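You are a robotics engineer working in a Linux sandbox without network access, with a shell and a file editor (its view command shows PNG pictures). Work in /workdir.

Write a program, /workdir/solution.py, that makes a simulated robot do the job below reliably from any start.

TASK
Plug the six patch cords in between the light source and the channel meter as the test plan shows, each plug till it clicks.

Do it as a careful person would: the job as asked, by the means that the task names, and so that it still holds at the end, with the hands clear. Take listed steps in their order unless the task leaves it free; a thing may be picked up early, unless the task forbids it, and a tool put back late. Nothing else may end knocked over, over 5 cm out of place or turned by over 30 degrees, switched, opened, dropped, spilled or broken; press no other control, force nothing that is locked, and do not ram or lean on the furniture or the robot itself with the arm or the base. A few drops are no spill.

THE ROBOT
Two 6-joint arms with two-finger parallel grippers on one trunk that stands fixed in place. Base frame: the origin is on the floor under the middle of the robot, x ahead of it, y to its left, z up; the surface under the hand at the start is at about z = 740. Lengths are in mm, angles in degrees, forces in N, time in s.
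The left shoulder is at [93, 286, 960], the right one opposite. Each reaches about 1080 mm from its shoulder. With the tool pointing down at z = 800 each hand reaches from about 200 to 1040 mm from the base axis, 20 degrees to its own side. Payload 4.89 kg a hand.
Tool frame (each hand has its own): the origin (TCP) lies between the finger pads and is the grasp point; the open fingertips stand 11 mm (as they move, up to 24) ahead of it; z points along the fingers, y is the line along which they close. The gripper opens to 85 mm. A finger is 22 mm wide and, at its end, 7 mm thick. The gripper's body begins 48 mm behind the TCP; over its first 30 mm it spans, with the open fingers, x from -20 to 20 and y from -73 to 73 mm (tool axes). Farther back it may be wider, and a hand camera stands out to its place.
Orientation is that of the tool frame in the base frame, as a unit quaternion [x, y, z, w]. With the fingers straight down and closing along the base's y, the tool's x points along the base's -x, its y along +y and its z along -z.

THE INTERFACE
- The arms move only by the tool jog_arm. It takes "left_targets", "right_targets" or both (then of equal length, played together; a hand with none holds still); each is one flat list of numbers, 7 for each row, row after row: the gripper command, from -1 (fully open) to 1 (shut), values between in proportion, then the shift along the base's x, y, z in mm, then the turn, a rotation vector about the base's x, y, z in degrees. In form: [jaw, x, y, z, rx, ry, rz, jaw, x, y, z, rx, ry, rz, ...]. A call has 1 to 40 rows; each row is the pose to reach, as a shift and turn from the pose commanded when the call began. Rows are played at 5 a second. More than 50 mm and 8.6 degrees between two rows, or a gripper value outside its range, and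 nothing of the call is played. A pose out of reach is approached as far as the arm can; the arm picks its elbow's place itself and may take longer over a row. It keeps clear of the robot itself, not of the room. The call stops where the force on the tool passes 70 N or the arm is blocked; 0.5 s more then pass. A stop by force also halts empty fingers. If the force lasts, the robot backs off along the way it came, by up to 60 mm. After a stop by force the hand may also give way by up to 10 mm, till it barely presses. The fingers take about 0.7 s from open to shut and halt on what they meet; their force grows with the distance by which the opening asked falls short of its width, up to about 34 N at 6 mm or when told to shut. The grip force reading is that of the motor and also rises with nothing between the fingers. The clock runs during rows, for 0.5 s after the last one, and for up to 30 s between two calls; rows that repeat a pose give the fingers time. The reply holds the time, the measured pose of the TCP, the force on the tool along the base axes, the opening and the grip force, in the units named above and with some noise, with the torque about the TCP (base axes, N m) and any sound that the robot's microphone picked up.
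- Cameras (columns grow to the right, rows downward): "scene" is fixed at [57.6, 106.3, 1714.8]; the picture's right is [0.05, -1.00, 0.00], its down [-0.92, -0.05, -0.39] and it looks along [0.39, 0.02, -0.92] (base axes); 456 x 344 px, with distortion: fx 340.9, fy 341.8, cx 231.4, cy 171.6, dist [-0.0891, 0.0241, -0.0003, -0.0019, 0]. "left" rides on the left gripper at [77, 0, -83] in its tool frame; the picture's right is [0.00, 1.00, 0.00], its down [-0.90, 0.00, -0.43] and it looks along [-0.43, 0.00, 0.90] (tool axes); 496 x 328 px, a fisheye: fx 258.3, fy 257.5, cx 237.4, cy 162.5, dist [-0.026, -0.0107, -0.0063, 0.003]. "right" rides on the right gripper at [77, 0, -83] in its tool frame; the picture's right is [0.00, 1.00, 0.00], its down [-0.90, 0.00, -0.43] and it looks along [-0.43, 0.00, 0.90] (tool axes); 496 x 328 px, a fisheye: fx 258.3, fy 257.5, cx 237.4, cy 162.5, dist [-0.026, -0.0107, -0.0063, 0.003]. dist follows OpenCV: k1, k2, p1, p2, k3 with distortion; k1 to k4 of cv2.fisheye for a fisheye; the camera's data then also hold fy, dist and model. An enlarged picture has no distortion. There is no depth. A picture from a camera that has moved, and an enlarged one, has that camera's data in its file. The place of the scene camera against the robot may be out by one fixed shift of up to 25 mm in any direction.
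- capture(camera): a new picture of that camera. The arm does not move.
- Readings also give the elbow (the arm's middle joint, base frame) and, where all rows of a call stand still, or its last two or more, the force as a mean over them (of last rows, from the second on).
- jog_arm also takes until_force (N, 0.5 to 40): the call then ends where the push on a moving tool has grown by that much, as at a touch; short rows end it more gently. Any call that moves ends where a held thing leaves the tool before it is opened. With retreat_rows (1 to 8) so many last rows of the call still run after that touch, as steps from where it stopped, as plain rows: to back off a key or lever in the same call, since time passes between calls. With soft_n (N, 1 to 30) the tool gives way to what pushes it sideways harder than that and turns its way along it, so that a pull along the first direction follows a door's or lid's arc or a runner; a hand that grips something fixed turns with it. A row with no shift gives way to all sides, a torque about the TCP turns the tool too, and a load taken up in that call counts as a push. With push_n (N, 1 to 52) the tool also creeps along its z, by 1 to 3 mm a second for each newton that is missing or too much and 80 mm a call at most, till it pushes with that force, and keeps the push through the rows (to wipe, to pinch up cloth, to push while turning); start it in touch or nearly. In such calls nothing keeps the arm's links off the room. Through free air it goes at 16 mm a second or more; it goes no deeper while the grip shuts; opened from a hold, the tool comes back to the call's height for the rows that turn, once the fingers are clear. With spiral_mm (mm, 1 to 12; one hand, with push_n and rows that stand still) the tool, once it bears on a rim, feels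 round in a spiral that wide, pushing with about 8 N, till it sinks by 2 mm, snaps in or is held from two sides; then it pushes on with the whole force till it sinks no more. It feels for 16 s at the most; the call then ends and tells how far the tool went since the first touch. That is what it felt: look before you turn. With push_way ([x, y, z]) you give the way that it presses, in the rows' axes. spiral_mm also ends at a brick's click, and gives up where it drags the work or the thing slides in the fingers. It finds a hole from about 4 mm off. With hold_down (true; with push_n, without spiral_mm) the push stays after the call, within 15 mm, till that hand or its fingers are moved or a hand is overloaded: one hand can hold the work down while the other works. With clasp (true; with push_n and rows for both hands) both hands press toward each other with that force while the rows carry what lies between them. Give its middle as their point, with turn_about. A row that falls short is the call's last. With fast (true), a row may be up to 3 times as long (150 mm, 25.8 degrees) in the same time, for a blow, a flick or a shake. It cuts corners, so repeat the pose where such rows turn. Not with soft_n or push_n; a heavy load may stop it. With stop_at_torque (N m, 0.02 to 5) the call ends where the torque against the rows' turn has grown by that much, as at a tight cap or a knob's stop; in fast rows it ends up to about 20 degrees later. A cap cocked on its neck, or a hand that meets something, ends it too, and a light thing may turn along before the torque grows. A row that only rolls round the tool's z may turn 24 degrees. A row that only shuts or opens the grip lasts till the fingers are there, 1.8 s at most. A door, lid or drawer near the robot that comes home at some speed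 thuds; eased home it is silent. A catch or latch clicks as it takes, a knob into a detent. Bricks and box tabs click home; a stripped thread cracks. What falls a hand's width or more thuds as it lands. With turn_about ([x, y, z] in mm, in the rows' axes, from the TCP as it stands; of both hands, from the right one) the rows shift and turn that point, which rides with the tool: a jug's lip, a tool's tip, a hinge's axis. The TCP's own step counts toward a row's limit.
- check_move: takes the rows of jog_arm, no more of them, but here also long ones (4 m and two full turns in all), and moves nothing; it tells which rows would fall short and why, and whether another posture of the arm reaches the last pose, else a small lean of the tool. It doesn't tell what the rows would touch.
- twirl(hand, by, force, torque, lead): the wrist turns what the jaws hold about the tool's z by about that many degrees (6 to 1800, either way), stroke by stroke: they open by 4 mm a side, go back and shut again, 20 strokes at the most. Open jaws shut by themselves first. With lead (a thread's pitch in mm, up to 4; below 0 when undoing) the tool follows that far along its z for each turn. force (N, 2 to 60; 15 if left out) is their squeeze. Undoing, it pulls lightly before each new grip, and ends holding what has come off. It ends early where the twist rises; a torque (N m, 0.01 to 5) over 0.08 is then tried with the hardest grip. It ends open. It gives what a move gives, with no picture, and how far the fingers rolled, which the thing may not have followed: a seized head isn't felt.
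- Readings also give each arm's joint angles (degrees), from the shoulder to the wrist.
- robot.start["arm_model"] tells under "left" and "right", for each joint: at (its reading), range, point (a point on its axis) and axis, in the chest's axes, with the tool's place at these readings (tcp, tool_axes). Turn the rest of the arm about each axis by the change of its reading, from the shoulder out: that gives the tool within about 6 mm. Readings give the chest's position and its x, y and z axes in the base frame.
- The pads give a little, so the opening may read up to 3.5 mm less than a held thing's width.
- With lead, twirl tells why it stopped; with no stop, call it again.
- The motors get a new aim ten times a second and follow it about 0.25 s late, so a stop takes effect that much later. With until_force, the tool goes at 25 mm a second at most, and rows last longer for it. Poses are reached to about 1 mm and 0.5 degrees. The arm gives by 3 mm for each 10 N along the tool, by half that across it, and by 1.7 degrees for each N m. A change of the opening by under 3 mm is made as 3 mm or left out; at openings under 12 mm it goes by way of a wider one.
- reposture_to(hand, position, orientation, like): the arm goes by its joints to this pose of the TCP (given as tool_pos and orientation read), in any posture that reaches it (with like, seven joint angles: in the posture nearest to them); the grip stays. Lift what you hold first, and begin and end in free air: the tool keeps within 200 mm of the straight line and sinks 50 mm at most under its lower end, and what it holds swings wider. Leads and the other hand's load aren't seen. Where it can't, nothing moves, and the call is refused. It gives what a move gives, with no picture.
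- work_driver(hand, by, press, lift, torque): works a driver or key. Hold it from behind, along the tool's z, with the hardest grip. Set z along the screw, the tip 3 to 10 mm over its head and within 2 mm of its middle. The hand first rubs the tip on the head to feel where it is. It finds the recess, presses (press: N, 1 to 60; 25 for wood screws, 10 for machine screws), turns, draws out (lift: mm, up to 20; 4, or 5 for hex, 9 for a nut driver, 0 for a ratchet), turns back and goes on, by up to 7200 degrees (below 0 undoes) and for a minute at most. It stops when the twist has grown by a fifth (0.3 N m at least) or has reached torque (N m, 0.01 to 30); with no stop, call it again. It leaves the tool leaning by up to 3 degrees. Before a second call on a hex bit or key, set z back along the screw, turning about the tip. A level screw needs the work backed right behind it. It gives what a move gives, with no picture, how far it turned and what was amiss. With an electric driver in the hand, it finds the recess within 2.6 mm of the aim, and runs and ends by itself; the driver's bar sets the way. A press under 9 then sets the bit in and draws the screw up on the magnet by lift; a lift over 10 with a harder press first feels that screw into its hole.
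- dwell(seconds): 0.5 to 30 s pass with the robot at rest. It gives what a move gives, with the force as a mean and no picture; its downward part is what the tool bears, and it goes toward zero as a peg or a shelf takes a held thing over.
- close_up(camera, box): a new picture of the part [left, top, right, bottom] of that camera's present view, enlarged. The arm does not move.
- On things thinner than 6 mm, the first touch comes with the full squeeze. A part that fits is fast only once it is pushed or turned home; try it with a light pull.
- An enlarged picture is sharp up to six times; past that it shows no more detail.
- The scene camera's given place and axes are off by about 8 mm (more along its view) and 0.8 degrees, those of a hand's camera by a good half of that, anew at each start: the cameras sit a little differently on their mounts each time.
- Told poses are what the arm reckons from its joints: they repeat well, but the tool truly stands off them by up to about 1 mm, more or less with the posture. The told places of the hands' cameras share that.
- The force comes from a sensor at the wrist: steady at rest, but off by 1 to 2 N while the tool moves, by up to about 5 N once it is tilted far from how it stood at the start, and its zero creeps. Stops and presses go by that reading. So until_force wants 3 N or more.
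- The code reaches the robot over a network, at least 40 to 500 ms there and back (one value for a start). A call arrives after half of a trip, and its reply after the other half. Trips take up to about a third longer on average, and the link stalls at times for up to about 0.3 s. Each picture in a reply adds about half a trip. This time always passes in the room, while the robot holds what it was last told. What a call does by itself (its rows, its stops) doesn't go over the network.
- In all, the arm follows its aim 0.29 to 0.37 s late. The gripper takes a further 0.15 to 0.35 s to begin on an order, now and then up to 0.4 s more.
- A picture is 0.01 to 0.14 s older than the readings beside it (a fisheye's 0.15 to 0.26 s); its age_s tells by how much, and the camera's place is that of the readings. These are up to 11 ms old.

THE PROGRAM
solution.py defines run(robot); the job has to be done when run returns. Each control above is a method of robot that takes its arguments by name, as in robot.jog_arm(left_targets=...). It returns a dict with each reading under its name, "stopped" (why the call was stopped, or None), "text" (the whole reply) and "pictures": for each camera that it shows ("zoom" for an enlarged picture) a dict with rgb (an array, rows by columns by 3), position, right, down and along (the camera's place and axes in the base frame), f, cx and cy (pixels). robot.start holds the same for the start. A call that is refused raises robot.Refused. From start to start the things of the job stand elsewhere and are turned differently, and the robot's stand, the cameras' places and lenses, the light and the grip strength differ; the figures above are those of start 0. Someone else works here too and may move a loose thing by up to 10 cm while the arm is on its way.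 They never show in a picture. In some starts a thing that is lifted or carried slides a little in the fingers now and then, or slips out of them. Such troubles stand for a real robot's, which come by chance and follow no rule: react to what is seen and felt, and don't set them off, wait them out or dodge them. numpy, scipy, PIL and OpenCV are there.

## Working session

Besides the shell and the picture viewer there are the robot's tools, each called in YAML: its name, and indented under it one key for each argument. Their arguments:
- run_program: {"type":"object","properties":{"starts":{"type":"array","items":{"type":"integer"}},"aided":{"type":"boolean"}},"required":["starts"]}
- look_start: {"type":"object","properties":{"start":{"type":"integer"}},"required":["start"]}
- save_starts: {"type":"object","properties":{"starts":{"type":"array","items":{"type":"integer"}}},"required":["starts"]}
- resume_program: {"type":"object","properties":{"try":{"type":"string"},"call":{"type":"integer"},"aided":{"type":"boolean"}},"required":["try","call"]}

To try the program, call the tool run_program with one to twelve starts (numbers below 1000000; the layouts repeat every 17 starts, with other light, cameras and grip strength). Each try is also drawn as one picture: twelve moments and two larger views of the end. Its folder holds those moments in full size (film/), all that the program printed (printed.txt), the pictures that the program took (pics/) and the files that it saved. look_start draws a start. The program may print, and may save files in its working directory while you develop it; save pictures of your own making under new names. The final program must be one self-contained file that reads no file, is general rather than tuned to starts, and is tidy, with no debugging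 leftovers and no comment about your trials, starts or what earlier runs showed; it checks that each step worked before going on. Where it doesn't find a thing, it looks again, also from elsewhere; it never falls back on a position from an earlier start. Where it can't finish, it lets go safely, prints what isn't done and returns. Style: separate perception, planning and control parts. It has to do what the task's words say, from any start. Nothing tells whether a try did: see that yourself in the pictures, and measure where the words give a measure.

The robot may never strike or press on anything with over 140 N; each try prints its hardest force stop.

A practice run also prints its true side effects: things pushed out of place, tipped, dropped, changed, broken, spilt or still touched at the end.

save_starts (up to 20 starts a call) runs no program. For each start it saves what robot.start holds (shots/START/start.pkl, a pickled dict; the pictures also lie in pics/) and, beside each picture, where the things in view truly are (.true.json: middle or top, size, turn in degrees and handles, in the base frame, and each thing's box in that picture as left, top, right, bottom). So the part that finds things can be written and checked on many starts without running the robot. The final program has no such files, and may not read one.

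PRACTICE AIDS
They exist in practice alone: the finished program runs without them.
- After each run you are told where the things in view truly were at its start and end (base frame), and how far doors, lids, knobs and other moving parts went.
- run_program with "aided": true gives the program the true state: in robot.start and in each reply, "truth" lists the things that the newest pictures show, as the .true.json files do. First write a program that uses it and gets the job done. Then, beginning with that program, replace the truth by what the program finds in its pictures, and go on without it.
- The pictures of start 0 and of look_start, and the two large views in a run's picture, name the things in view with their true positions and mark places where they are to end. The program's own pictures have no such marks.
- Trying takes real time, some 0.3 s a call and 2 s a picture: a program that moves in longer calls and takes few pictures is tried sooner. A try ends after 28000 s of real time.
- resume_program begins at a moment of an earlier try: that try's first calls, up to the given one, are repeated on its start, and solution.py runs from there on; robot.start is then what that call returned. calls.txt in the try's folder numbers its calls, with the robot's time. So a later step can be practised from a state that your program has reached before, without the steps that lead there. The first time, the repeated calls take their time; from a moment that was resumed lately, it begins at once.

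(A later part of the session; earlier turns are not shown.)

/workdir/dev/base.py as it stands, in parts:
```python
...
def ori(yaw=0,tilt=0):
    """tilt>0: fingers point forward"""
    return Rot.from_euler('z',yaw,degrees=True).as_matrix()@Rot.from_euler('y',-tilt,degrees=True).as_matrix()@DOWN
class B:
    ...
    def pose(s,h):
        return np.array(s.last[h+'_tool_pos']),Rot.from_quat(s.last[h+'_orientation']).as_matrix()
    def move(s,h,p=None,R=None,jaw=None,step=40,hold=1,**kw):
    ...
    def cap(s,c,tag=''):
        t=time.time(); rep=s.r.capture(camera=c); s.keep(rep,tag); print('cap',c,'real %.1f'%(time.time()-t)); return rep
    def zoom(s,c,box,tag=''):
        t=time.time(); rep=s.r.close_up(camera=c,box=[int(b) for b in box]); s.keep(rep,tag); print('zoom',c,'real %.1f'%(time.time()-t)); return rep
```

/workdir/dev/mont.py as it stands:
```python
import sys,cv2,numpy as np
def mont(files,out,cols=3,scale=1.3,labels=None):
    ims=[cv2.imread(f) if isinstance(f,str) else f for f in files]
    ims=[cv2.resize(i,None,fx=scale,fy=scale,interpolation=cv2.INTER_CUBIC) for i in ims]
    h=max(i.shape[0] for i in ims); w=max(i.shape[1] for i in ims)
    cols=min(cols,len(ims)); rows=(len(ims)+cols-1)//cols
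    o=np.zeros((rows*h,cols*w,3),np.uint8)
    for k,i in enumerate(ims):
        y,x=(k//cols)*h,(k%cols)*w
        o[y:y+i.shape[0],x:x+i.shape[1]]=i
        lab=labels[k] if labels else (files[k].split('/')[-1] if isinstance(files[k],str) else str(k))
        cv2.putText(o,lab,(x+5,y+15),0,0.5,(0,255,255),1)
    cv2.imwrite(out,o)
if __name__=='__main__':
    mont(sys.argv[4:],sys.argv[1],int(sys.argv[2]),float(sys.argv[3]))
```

View /workdir/v/a.png

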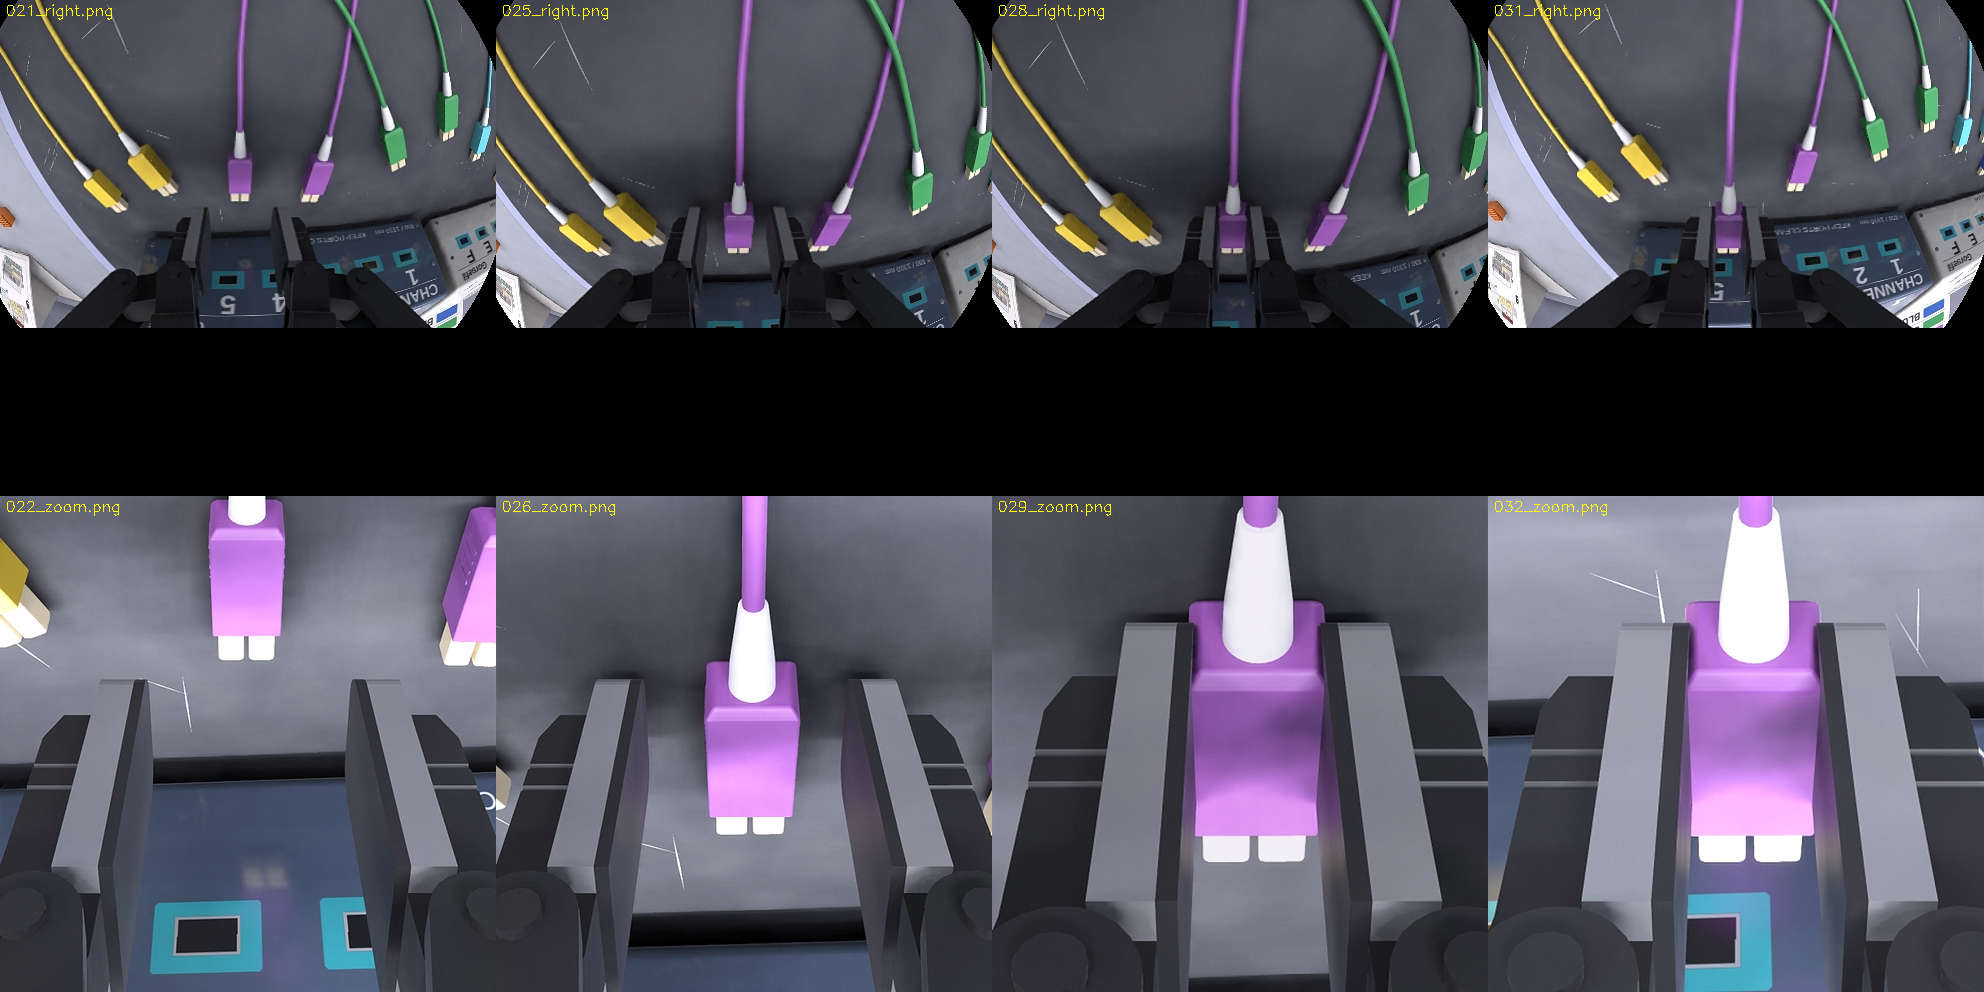

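View /workdir/v/b.png

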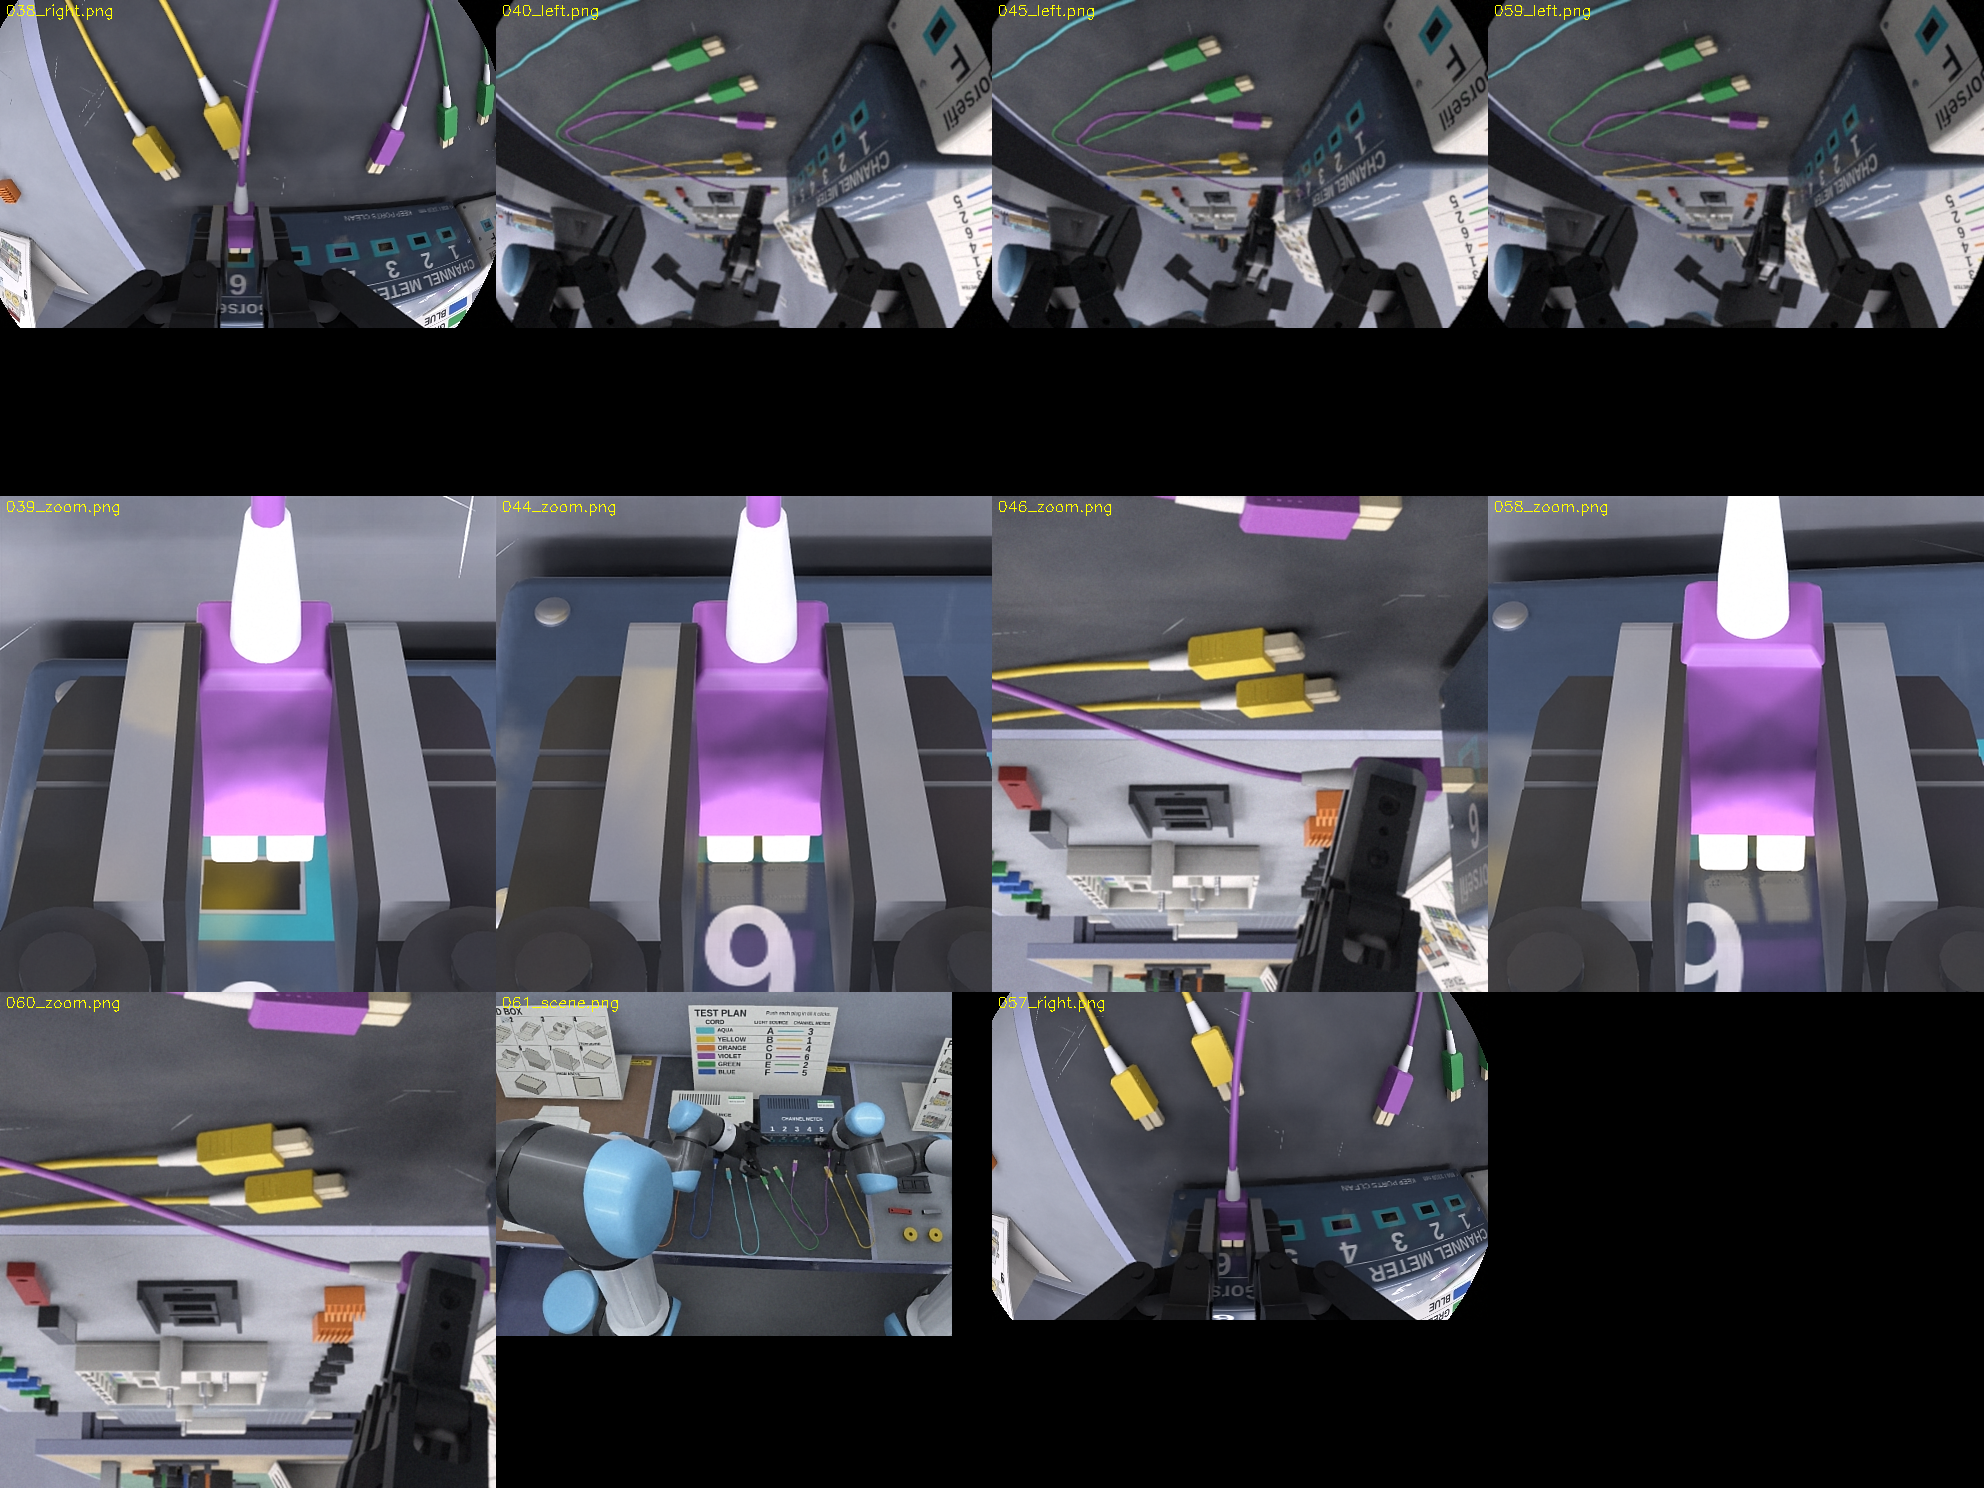

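```bash
cd /workdir && cat > dev/e3.py <<'EOF'
def jw(o): return 1-2*o/85.
def extra(r):
    return [l for l in r['text'].split('\n') if not l.startswith(('right','left','time','chest'))]
def run(robot):
    b=B(robot)
    yaw=-5; T=15
    R=ori(yaw,T); ax=np.array([np.cos(np.radians(yaw)),np.sin(np.radians(yaw)),0])
    p=np.array([455.86,-116.55,766.5])
    b.move('right',p+[0,0,40],R,jaw=jw(32),hold=2)
    b.move('right',p,step=15,hold=2)
    r=b.move('right',jaw=1,hold=2)
    b.move('right',p+[0,0,50],step=25)
    a=np.array([np.cos(np.radians(-1.7)),np.sin(np.radians(-1.7)),0])
    R2=ori(-1.7,T)
    c=np.array([497.0,-166.3,807.0])
    def settle(q):
        b.move('right',q,R2,hold=2,step=20)
        for i in range(2):
            if np.abs(b.pose('right')[0]-q).max()>0.25: b.move('right',q,R2,hold=1)
    settle(c-a*20); b.zoom('right',[190,180,285,275])
    settle(c-a*4); b.zoom('right',[190,180,285,275])
    for dy,dz in [(0,2.0),(0,1.2),(0,-1.2),(0,-2.0),(1.2,0),(-1.2,0),(2,0),(-2,0)]:
        settle(c-a*3+[0,dy,dz]); p0=b.pose('right')[0]
        r=b.move('right',p0+a*9,step=1,hold=0,until_force=5)
        print('PROBE',dy,dz,p0-c,'->',b.pose('right')[0]-c,r['right_wrist_force'],extra(r))
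        b.zoom('right',[190,180,285,275])
        b.move('right',b.pose('right')[0]-a*7,hold=0)
    settle(c-a*3)
    for k in range(16):
        r=b.move('right',b.pose('right')[0]+a*1.2,hold=2); print('STEP',b.pose('right')[0]-c,r['right_mean force'],extra(r),[x for x in r.keys() if 'sound' in x])
        if r['right_wrist_force'][0]<-18: break
    print(r['text'],list(r.keys()))
    b.cap('right'); b.zoom('right',[190,180,285,275]); 
    for k in range(4):
        r=b.move('right',b.pose('right')[0]-a*0.8,hold=2); print('PULL',b.pose('right')[0]-c,r['right_mean force'],extra(r))
        if r['right_wrist_force'][0]>4: break
    b.move('right',jaw=jw(24),hold=3)
    b.move('right',b.pose('right')[0]+[-10,0,40],step=20)
    b.cap('right'); b.zoom('right',[190,130,285,225]); 
    b.cap('scene')
EOF
cat dev/base.py dev/e3.py > solution.py
```

```text
(no output)
```

run_program:
  starts: [0]

```text
start 0: the program ran to its end; ended at 105 s after 87 calls; force stops 0; side effects: none; picture: runs/005_start0/film.png
truly, at the start (base frame, mm): orange patch cord middle [318.0, 304.0, 742.0]; orange plug middle [455.0, 322.0, 745.0], turned -93.0 degrees; orange plug middle [452.0, 274.0, 745.0], turned -93.0 degrees; blue patch cord middle [347.0, 202.0, 742.0]; blue plug middle [484.0, 220.0, 745.0], turned -93.0 degrees; blue plug middle [481.0, 172.0, 745.0], turned -93.0 degrees; teal patch cord middle [306.0, 76.0, 742.0]; teal plug middle [433.0, 129.0, 745.0], turned -77.0 degrees; teal plug middle [444.0, 82.0, 745.0], turned -77.0 degrees; green patch cord middle [315.0, -65.0, 742.0]; green plug middle [421.0, 22.0, 745.0], turned -67.0 degrees; green plug middle [446.0, -20.0, 745.0], turned -62.0 degrees; purple patch cord middle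 [329.0, -77.0, 743.0]; purple plug middle [467.0, -68.0, 745.0], turned -98.0 degrees; purple plug middle [461.0, -117.0, 745.0], turned -95.0 degrees; yellow patch cord middle [333.0, -243.0, 742.0]
truly, at the end (base frame, mm): orange patch cord middle [318.0, 304.0, 742.0]; orange plug middle [455.0, 322.0, 745.0], turned -93.0 degrees; orange plug middle [452.0, 274.0, 745.0], turned -93.0 degrees; blue patch cord middle [347.0, 202.0, 742.0]; blue plug middle [484.0, 220.0, 745.0], turned -93.0 degrees; blue plug middle [481.0, 172.0, 745.0], turned -93.0 degrees; teal patch cord middle [306.0, 76.0, 742.0]; teal plug middle [433.0, 129.0, 745.0], turned -77.0 degrees; teal plug middle [444.0, 82.0, 745.0], turned -77.0 degrees; green patch cord middle [315.0, -65.0, 742.0]; green plug middle [421.0, 22.0, 745.0], turned -67.0 degrees; green plug middle [446.0, -20.0, 746.0], turned -61.0 degrees; purple patch cord middle [361.0, -121.0, 752.0]; purple plug middle [467.0, -68.0, 745.0], turned -99.0 degrees; purple plug middle [514.0, -167.0, 785.0], turned -92.0 degrees; yellow patch cord middle [333.0, -243.0, 742.0]
move right [ 509.2  -166.44  806.8 ] -> [509.5, -166.7, 806.9] F [-9.2, -0.9, -1.2] open 13.7 None [] t 95.3 real 3.1
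STEP [12.5 -0.4 -0.1] [-9.81, -0.87, -1.14] ['heard: snap'] []
time: 95.3
left_tool_pos: [627.4, 422.4, 1101.4]
left_orientation: [0.0, 1.0, -0.001, 0.0]
left_wrist_force: [0.1, -0.5, -0.7]
left_mean force: [-0.03, -0.58, -0.76]
left_ft_torque: [0.08, 0.01, 0.01]
left_opening: 85.2
left_grip_force: 0.0
left_joint angles: [-13.9, 8.3, 0.0, 87.1, 95.4, 89.9, -13.9]
left_elbow: [121.1, 428.1, 1381.1]
right_tool_pos: [509.5, -166.7, 806.9]
right_orientation: [0.012, 0.992, -0.006, 0.127]
right_wrist_force: [-9.2, -0.9, -1.2]
right_mean force: [-9.81, -0.87, -1.14]
right_ft_torque: [-0.08, 0.39, -0.08]
right_opening: 13.7
right_grip_force: 33.7
right_joint angles: [16.7, 21.1, 0.0, 128.8, 163.7, 94.9, 17.5]
right_elbow: [205.1, -369.0, 1356.1]
right joints allow a turn about the tool's z of: [150.0, -190.0]
chest position: [-0.2, 0.2, 959.9]
chest axes: [[1.0, 0.0, 0.0002], [0.0, 1.0, 0.0], [-0.0002, 0.0, 1.0]]
heard: snap ['stopped', 'text', 'time', 'left_tool_pos', 'left_orientation', 'left_wrist_force', 'left_mean force', 'left_ft_torque', 'left_opening', 'left_grip_force', 'left_joint angles', 'left_elbow', 'right_tool_pos', 'right_orientation', 'right_wrist_force', 'right_mean force', 'right_ft_torque', 'right_opening', 'right_grip_force', 'right_joint angles', 'right_elbow', "right joints allow a turn about the tool's z of", 'chest position', 'chest axes', 'heard', 'pictures']
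cap right real 0.8
zoom right real 0.7
move right [ 508.7  -166.68  806.9 ] -> [509.6, -166.7, 806.8] F [-9.2, -0.9, -1.2] open 13.7 None [] t 96.8 real 2.0
PULL [12.6 -0.4 -0.2] [-9.33, -0.9, -1.18] []
move right [ 508.8  -166.68  806.8 ] -> [509.6, -166.8, 806.8] F [-7.4, -0.1, -1.4] open 13.7 None [] t 98.1 real 2.1
PULL [12.6 -0.5 -0.2] [-7.13, -0.4, -1.55] []
move right [ 508.8  -166.78  806.8 ] -> [509.6, -166.8, 806.8] F [-4.3, -0.4, -2.1] open 13.7 None [] t 99.5 real 1.8
PULL [12.6 -0.5 -0.2] [-4.38, -0.09, -2.3] []
move right [ 508.8  -166.78  806.8 ] -> [509.5, -166.8, 806.7] F [-1.3, -0.1, -2.7] open 13.7 None [] t 100.8 real 2.6
PULL [12.5 -0.5 -0.3] [-1.77, 0.1, -2.97] []
move right [ 509.5 -166.8  806.7] -> [510.4, -166.5, 807.2] F [1.4, 0.2, -1.0] open 24.5 None [] t 102.8 real 2.4
move right [ 500.4 -166.5  847.2] -> [499.9, -166.5, 847.2] F [1.7, 0.4, -1.1] open 24.5 None [] t 104.3 real 1.3
cap right real 0.6
zoom right real 0.6
cap scene real 0.4
```

```bash
cd /workdir; grep  '^PROBE\|^STEP' runs/005_start0/printed.txt | cut -c1-160; P=runs/005_start0/pics;  python3 dev/mont.py v/a.png 5 0.8 $(ls $P/*zoom.png) $(ls $P/*right.png | tail -2) $(ls $P/*scene.png | tail -1)
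```

```text
PROBE 0 2.0 [-3.1  0.   1.6] -> [ 2.  -0.1  1.9] [-0.6, 0.1, -1.1] ["stopped in row 9 (right hand): the force on the tool changed by as much as was asked; the c
PROBE 0 1.2 [-2.4  0.3  1.3] -> [2.  0.5 1. ] [-0.2, -0.9, -0.2] ["stopped in row 9 (right hand): the force on the tool changed by as much as was asked; the com
PROBE 0 -1.2 [-2.8  0.3 -1. ] -> [ 4.5 -0.1 -1.1] [2.0, -0.3, -1.4] ["stopped in row 10 (right hand): the force on the tool changed by as much as was asked; the
PROBE 0 -2.0 [-3.3  0.4 -1.9] -> [ 3.5  0.  -1.1] [0.9, 0.0, -0.2] ["stopped in row 9 (right hand): the force on the tool changed by as much as was asked; the c
PROBE 1.2 0 [-2.9  0.8 -0.3] -> [ 3.7  0.4 -0.5] [0.3, -1.8, -2.0] ["stopped in row 10 (right hand): the force on the tool changed by as much as was asked; the 
PROBE -1.2 0 [-2.6 -0.7  0.5] -> [ 4.8 -0.5 -0.7] [-2.6, 0.6, -0.3] []
PROBE 2 0 [-2.8  2.3 -0.1] -> [ 2.8  1.3 -0.2] [0.7, -0.4, -0.2] ["stopped in row 10 (right hand): the force on the tool changed by as much as was asked; the co
PROBE -2 0 [-2.3 -1.8 -0.4] -> [ 2.6 -1.6 -0.6] [1.2, 0.1, -1.0] ["stopped in row 9 (right hand): the force on the tool changed by as much as was asked; the com
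STEP [-1.5  0.   0.4] [1.28, -0.04, -0.84] [] []
STEP [-0.4 -0.1  0.3] [1.2, -0.31, -1.11] [] []
STEP [ 1.2 -0.2  0.4] [1.49, -0.6, -1.34] [] []
STEP [ 2.4 -0.1  0.4] [1.69, -0.6, -1.16] [] []
STEP [ 3.1  0.1 -0.2] [0.41, -0.12, -2.86] [] []
STEP [ 3.9  0.3 -0.1] [-0.85, -0.06, -2.75] [] []
STEP [ 5.  -0.2 -0.3] [-2.17, -0.87, -2.47] [] []
STEP [ 5.8 -0.3 -0.1] [-2.92, -0.65, -3.17] [] []
STEP [ 7.2 -0.2 -0.1] [-3.46, -0.68, -2.03] [] []
STEP [ 7.4 -0.2 -0.1] [-4.59, -0.62, -2.44] [] []
STEP [ 8.1 -0.1 -0.3] [-7.01, -0.91, -0.44] [] []
STEP [ 8.3 -0.1 -0.2] [-8.79, -0.78, -1.24] [] []
STEP [ 8.5 -0.1 -0.3] [-10.24, -0.75, 0.84] [] []
STEP [10.9 -0.1 -0.3] [-10.14, -1.21, 0.51] [] []
STEP [11.  -0.1 -0.2] [-10.18, -0.95, -0.66] [] []
STEP [12.5 -0.4 -0.1] [-9.81, -0.87, -1.14] ['heard: snap'] []
```

View /workdir/v/a.png

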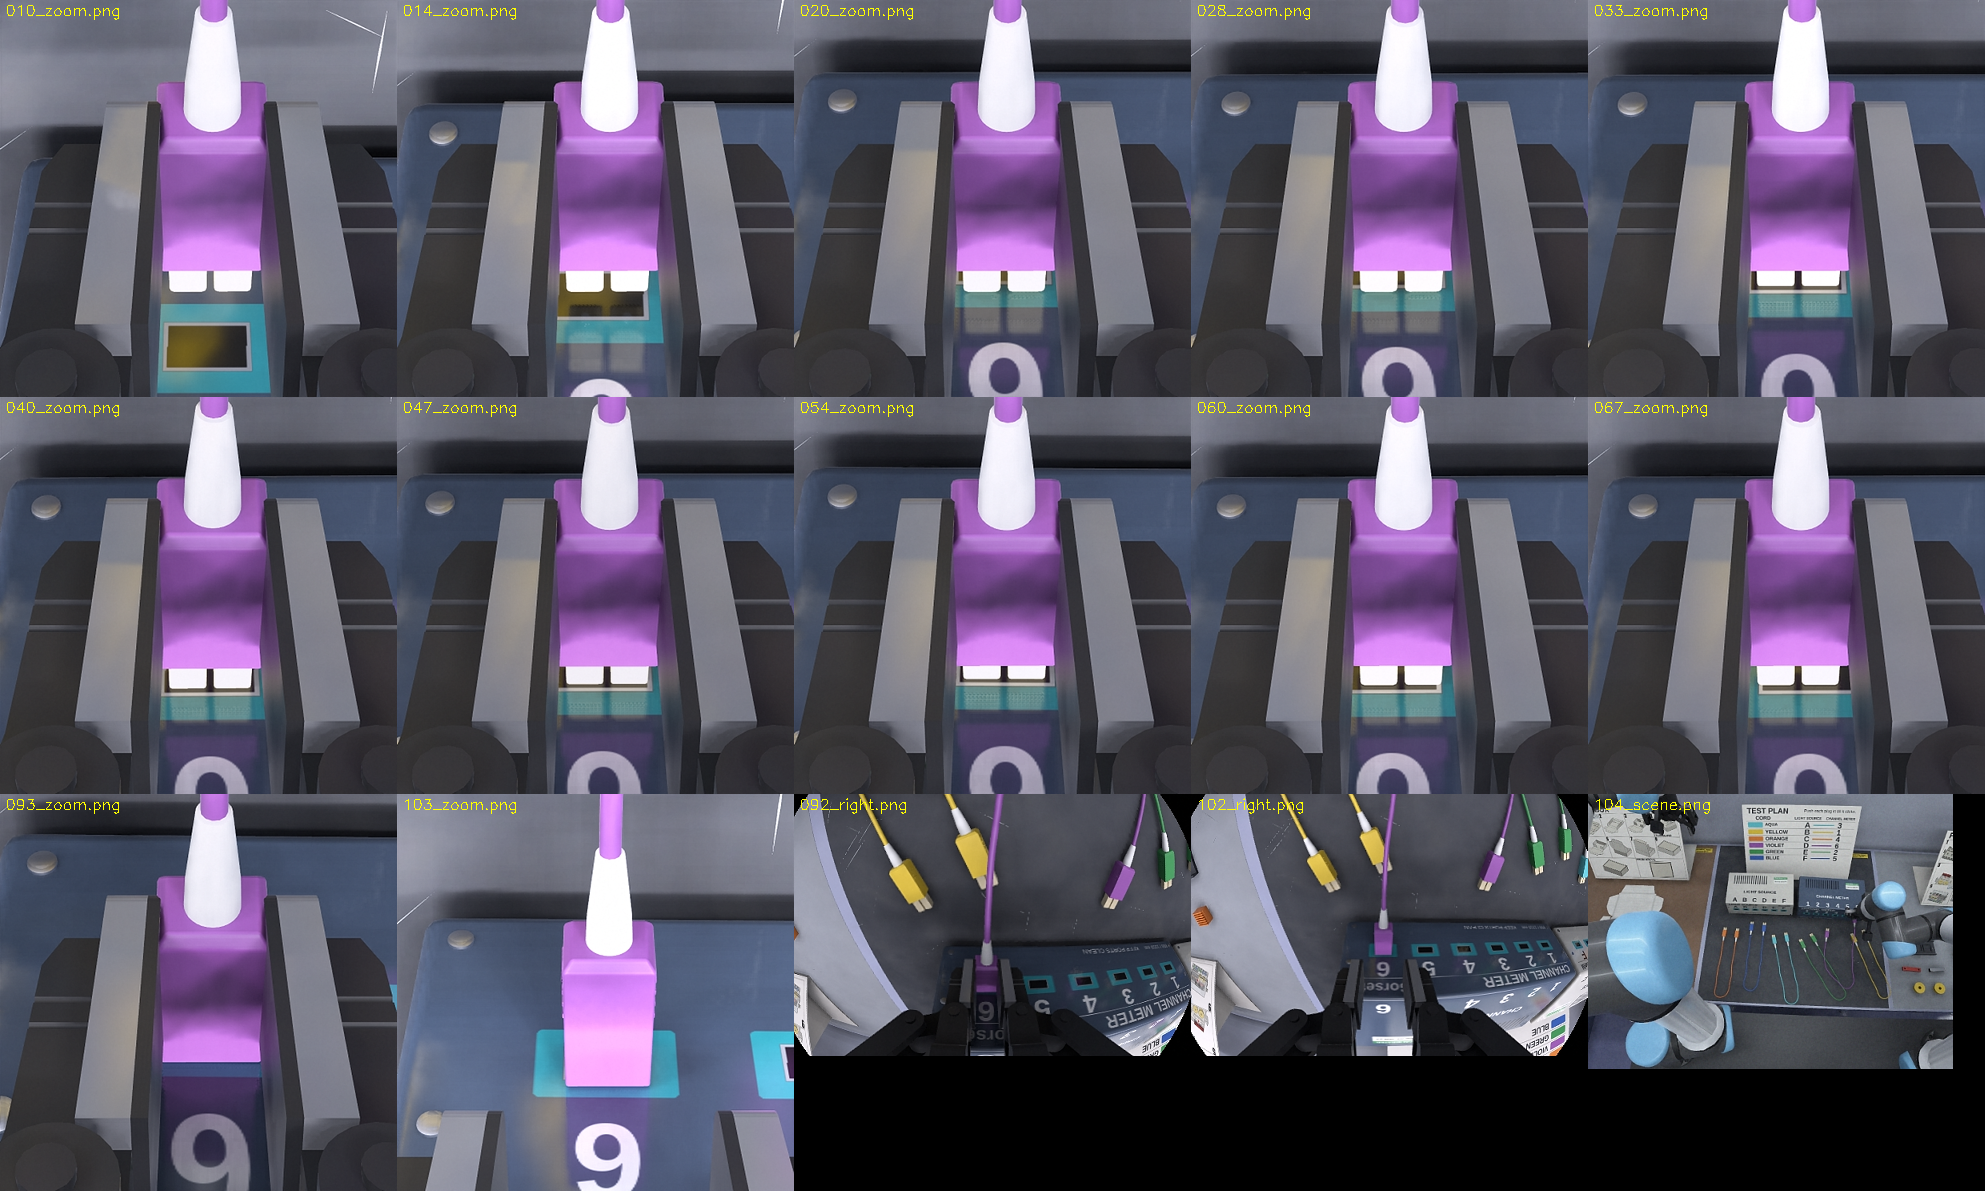

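```bash
cd /workdir; grep -v '^left_\|^chest\|^cap\|^zoom\|^right' runs/005_start0/printed.txt | cut -c1-420 | sed 's/real.*//' | head -42
```

```text
move right [ 455.86 -116.55  806.5 ] -> [455.5, -116.5, 806.5] F [1.8, 0.2, -0.2] open 31.9 None [] t 2.7 
move right [ 455.86 -116.55  766.5 ] -> [456.3, -116.5, 766.4] F [0.9, 0.1, 0.0] open 31.9 None [] t 4.5 
move right [ 456.3 -116.5  766.4] -> [456.3, -116.5, 766.5] F [0.9, 0.2, -0.1] open 13.7 None [] t 6.4 
move right [ 455.86 -116.55  816.5 ] -> [456.3, -116.4, 816.2] F [1.0, 0.3, -0.9] open 13.7 None [] t 7.9 
move right [ 477.01 -165.71  807.  ] -> [476.5, -165.8, 807.2] F [0.1, -0.8, -0.1] open 13.7 None [] t 9.7 
move right [ 477.01 -165.71  807.  ] -> [477.5, -165.6, 807.2] F [0.6, -0.7, -0.4] open 13.7 None [] t 10.8 
move right [ 477.01 -165.71  807.  ] -> [476.5, -165.7, 807.2] F [0.5, -0.2, -0.6] open 13.7 None [] t 12.0 
move right [ 493.   -166.18  807.  ] -> [492.8, -166.6, 805.9] F [0.5, 0.1, -0.9] open 13.7 None [] t 13.4 
move right [ 493.   -166.18  807.  ] -> [493.1, -166.7, 807.9] F [0.7, 1.1, 0.0] open 13.7 None [] t 14.5 
move right [ 493.   -166.18  807.  ] -> [492.9, -165.6, 806.6] F [0.5, 0.2, -0.1] open 13.7 None [] t 15.7 
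move right [ 494.   -166.21  809.  ] -> [494.0, -166.0, 809.6] F [-0.3, 0.2, -0.3] open 13.7 None [] t 17.1 
move right [ 494.   -166.21  809.  ] -> [493.9, -166.3, 808.6] F [-0.1, 0.1, -1.1] open 13.7 None [] t 18.2 
move right [ 494.   -166.21  809.  ] -> [493.9, -166.3, 808.6] F [0.0, 0.0, -0.6] open 13.7 None [] t 19.4 
move right [ 502.9  -166.57  808.6 ] -> [499.0, -166.4, 808.9] F [-0.6, 0.1, -1.1] open 13.7 stopped in row 9 (right hand): the force on the tool changed by as much as was asked; the commanded pose now lies on the row's line, as far along as the tool got [] t 21.8 
PROBE 0 2.0 [-3.1  0.   1.6] -> [ 2.  -0.1  1.9] [-0.6, 0.1, -1.1] ["stopped in row 9 (right hand): the force on the tool changed by as much as was asked; the commanded pose now lies on the row's line, as far along as the tool got"]
move right [ 492.   -166.19  808.9 ] -> [492.8, -166.0, 809.0] F [1.7, -0.2, 0.1] open 13.7 None [] t 22.9 
move right [ 494.   -166.21  808.2 ] -> [493.8, -166.7, 808.0] F [1.7, 0.1, 0.0] open 13.7 None [] t 24.2 
move right [ 494.   -166.21  808.2 ] -> [493.3, -166.2, 808.4] F [1.6, 0.3, -0.4] open 13.7 None [] t 25.4 
move right [ 494.   -166.21  808.2 ] -> [494.6, -166.0, 808.3] F [1.0, -0.3, 0.2] open 13.7 None [] t 26.5 
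move right [ 503.6  -166.27  808.3 ] -> [499.0, -165.8, 808.0] F [-0.2, -0.9, -0.2] open 13.7 stopped in row 9 (right hand): the force on the tool changed by as much as was asked; the commanded pose now lies on the row's line, as far along as the tool got [] t 29.0 
PROBE 0 1.2 [-2.4  0.3  1.3] -> [2.  0.5 1. ] [-0.2, -0.9, -0.2] ["stopped in row 9 (right hand): the force on the tool changed by as much as was asked; the commanded pose now lies on the row's line, as far along as the tool got"]
move right [ 492.   -165.59  808.  ] -> [491.9, -166.0, 808.0] F [1.4, 0.1, -0.4] open 13.7 None [] t 30.1 
move right [ 494.   -166.21  805.8 ] -> [494.2, -166.0, 806.0] F [1.1, 0.1, 0.0] open 13.7 None [] t 31.4 
move right [ 503.2  -166.27  806.  ] -> [501.5, -166.4, 805.9] F [2.0, -0.3, -1.4] open 13.7 stopped in row 10 (right hand): the force on the tool changed by as much as was asked; the commanded pose now lies on the row's line, as far along as the tool got [] t 34.2 
PROBE 0 -1.2 [-2.8  0.3 -1. ] -> [ 4.5 -0.1 -1.1] [2.0, -0.3, -1.4] ["stopped in row 10 (right hand): the force on the tool changed by as much as was asked; the commanded pose now lies on the row's line, as far along as the tool got"]
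move right [ 494.5  -166.19  805.9 ] -> [493.9, -165.8, 806.0] F [1.1, 0.1, -1.2] open 13.7 None [] t 35.2 
move right [ 494.   -166.21  805.  ] -> [493.7, -166.8, 805.0] F [0.6, 0.0, -1.4] open 13.7 None [] t 36.6 
move right [ 494.   -166.21  805.  ] -> [494.6, -165.8, 804.9] F [0.8, -0.1, -1.1] open 13.7 None [] t 37.7 
move right [ 494.   -166.21  805.  ] -> [493.7, -165.9, 805.1] F [1.2, -0.5, -1.2] open 13.7 None [] t 38.9 
move right [ 502.7  -166.17  805.1 ] -> [500.5, -166.3, 805.9] F [0.9, 0.0, -0.2] open 13.7 stopped in row 9 (right hand): the force on the tool changed by as much as was asked; the commanded pose now lies on the row's line, as far along as the tool got [] t 41.2 
PROBE 0 -2.0 [-3.3  0.4 -1.9] -> [ 3.5  0.  -1.1] [0.9, 0.0, -0.2] ["stopped in row 9 (right hand): the force on the tool changed by as much as was asked; the commanded pose now lies on the row's line, as far along as the tool got"]
move right [ 493.5  -166.09  805.9 ] -> [493.1, -166.8, 804.6] F [1.4, -0.6, -1.2] open 13.7 None [] t 42.2 
move right [ 494.   -165.01  807.  ] -> [494.1, -164.3, 807.7] F [1.0, -0.5, -1.5] open 13.7 None [] t 43.6 
move right [ 494.   -165.01  807.  ] -> [494.2, -164.7, 806.7] F [1.1, -0.8, -1.9] open 13.7 None [] t 44.7 
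move right [ 494.   -165.01  807.  ] -> [494.1, -165.5, 806.7] F [0.6, -0.3, -1.5] open 13.7 None [] t 45.8 
move right [ 503.1  -165.77  806.7 ] -> [500.7, -165.9, 806.5] F [0.3, -1.8, -2.0] open 13.7 stopped in row 10 (right hand): the force on the tool changed by as much as was asked; the commanded pose now lies on the row's line, as far along as the tool got [] t 48.6 
PROBE 1.2 0 [-2.9  0.8 -0.3] -> [ 3.7  0.4 -0.5] [0.3, -1.8, -2.0] ["stopped in row 10 (right hand): the force on the tool changed by as much as was asked; the commanded pose now lies on the row's line, as far along as the tool got"]
move right [ 493.7  -165.69  806.5 ] -> [493.6, -165.2, 807.4] F [1.9, 0.3, -1.6] open 13.7 None [] t 49.7 
move right [ 494.   -167.41  807.  ] -> [493.4, -167.1, 806.5] F [0.5, -0.1, -0.5] open 13.7 None [] t 51.0 
move right [ 494.   -167.41  807.  ] -> [494.5, -168.1, 807.3] F [1.4, -0.4, -0.3] open 13.7 None [] t 52.2 
move right [ 494.   -167.41  807.  ] -> [494.4, -167.0, 807.5] F [0.2, -0.5, -0.5] open 13.7 None [] t 53.3 
move right [ 503.4  -167.27  807.5 ] -> [501.8, -166.8, 806.3] F [-2.6, 0.6, -0.3] open 13.7 None [] t 56.0 
```

```bash
cd /workdir && cat > dev/e4.py <<'EOF'
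CAMP=np.array([77,0,-83.]); 
def look(target,az,dep,dist,off=0):
    R=ori(az,90-dep-25.5+off)
    d=np.array([np.cos(np.radians(az))*np.cos(np.radians(dep)),np.sin(np.radians(az))*np.cos(np.radians(dep)),-np.sin(np.radians(dep))])
    return np.array(target)-d*dist-R@CAMP,R
def run(robot):
    b=B(robot)
    b.move('left',[500,480,1080],ori(0,0),hold=0)
    b.move('right',*look([570,40,785],0,48,380),hold=2)
    b.cap('right'); b.zoom('right',[90,60,250,220]); b.zoom('right',[230,60,390,220])
    b.move('right',*look([720,40,900],0,35,380,8),hold=2)
    b.cap('right'); b.zoom('right',[120,20,360,240])
    for y in (120,-60,-240):
        b.move('right',*look([450,y,740],0,85,300),hold=2)
        b.cap('right'); b.zoom('right',[120,30,360,270])
    r=robot.check_move(right_targets=[-1,0,600,-150,0,0,0,-1,200,700,-150,0,0,0]); print(r)
    r=robot.check_move(right_targets=[-1,0,100,0,0,0,0]); print(r)
    r=robot.check_move(right_targets=[-1,0,0,0,0,0,170,-1,0,0,0,0,0,-170]); print(r)
    b.move('right',[480,-450,1080],ori(0,0),hold=0)
    b.move('left',*look([570,120,785],0,48,380),hold=2)
    b.cap('left'); b.zoom('left',[90,60,250,220]); b.zoom('left',[230,60,390,220])
    b.move('left',*look([720,60,900],0,35,380,8),hold=2)
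    b.cap('left'); b.zoom('left',[120,20,360,240])
    for y in (120,300):
        b.move('left',*look([450,y,740],0,85,300),hold=2)
        b.cap('left'); b.zoom('left',[120,30,360,270])
    pickle.dump([],open('log.pkl','wb'))
EOF
cat dev/base.py dev/e4.py > solution.py
```

```text
(no output)
```

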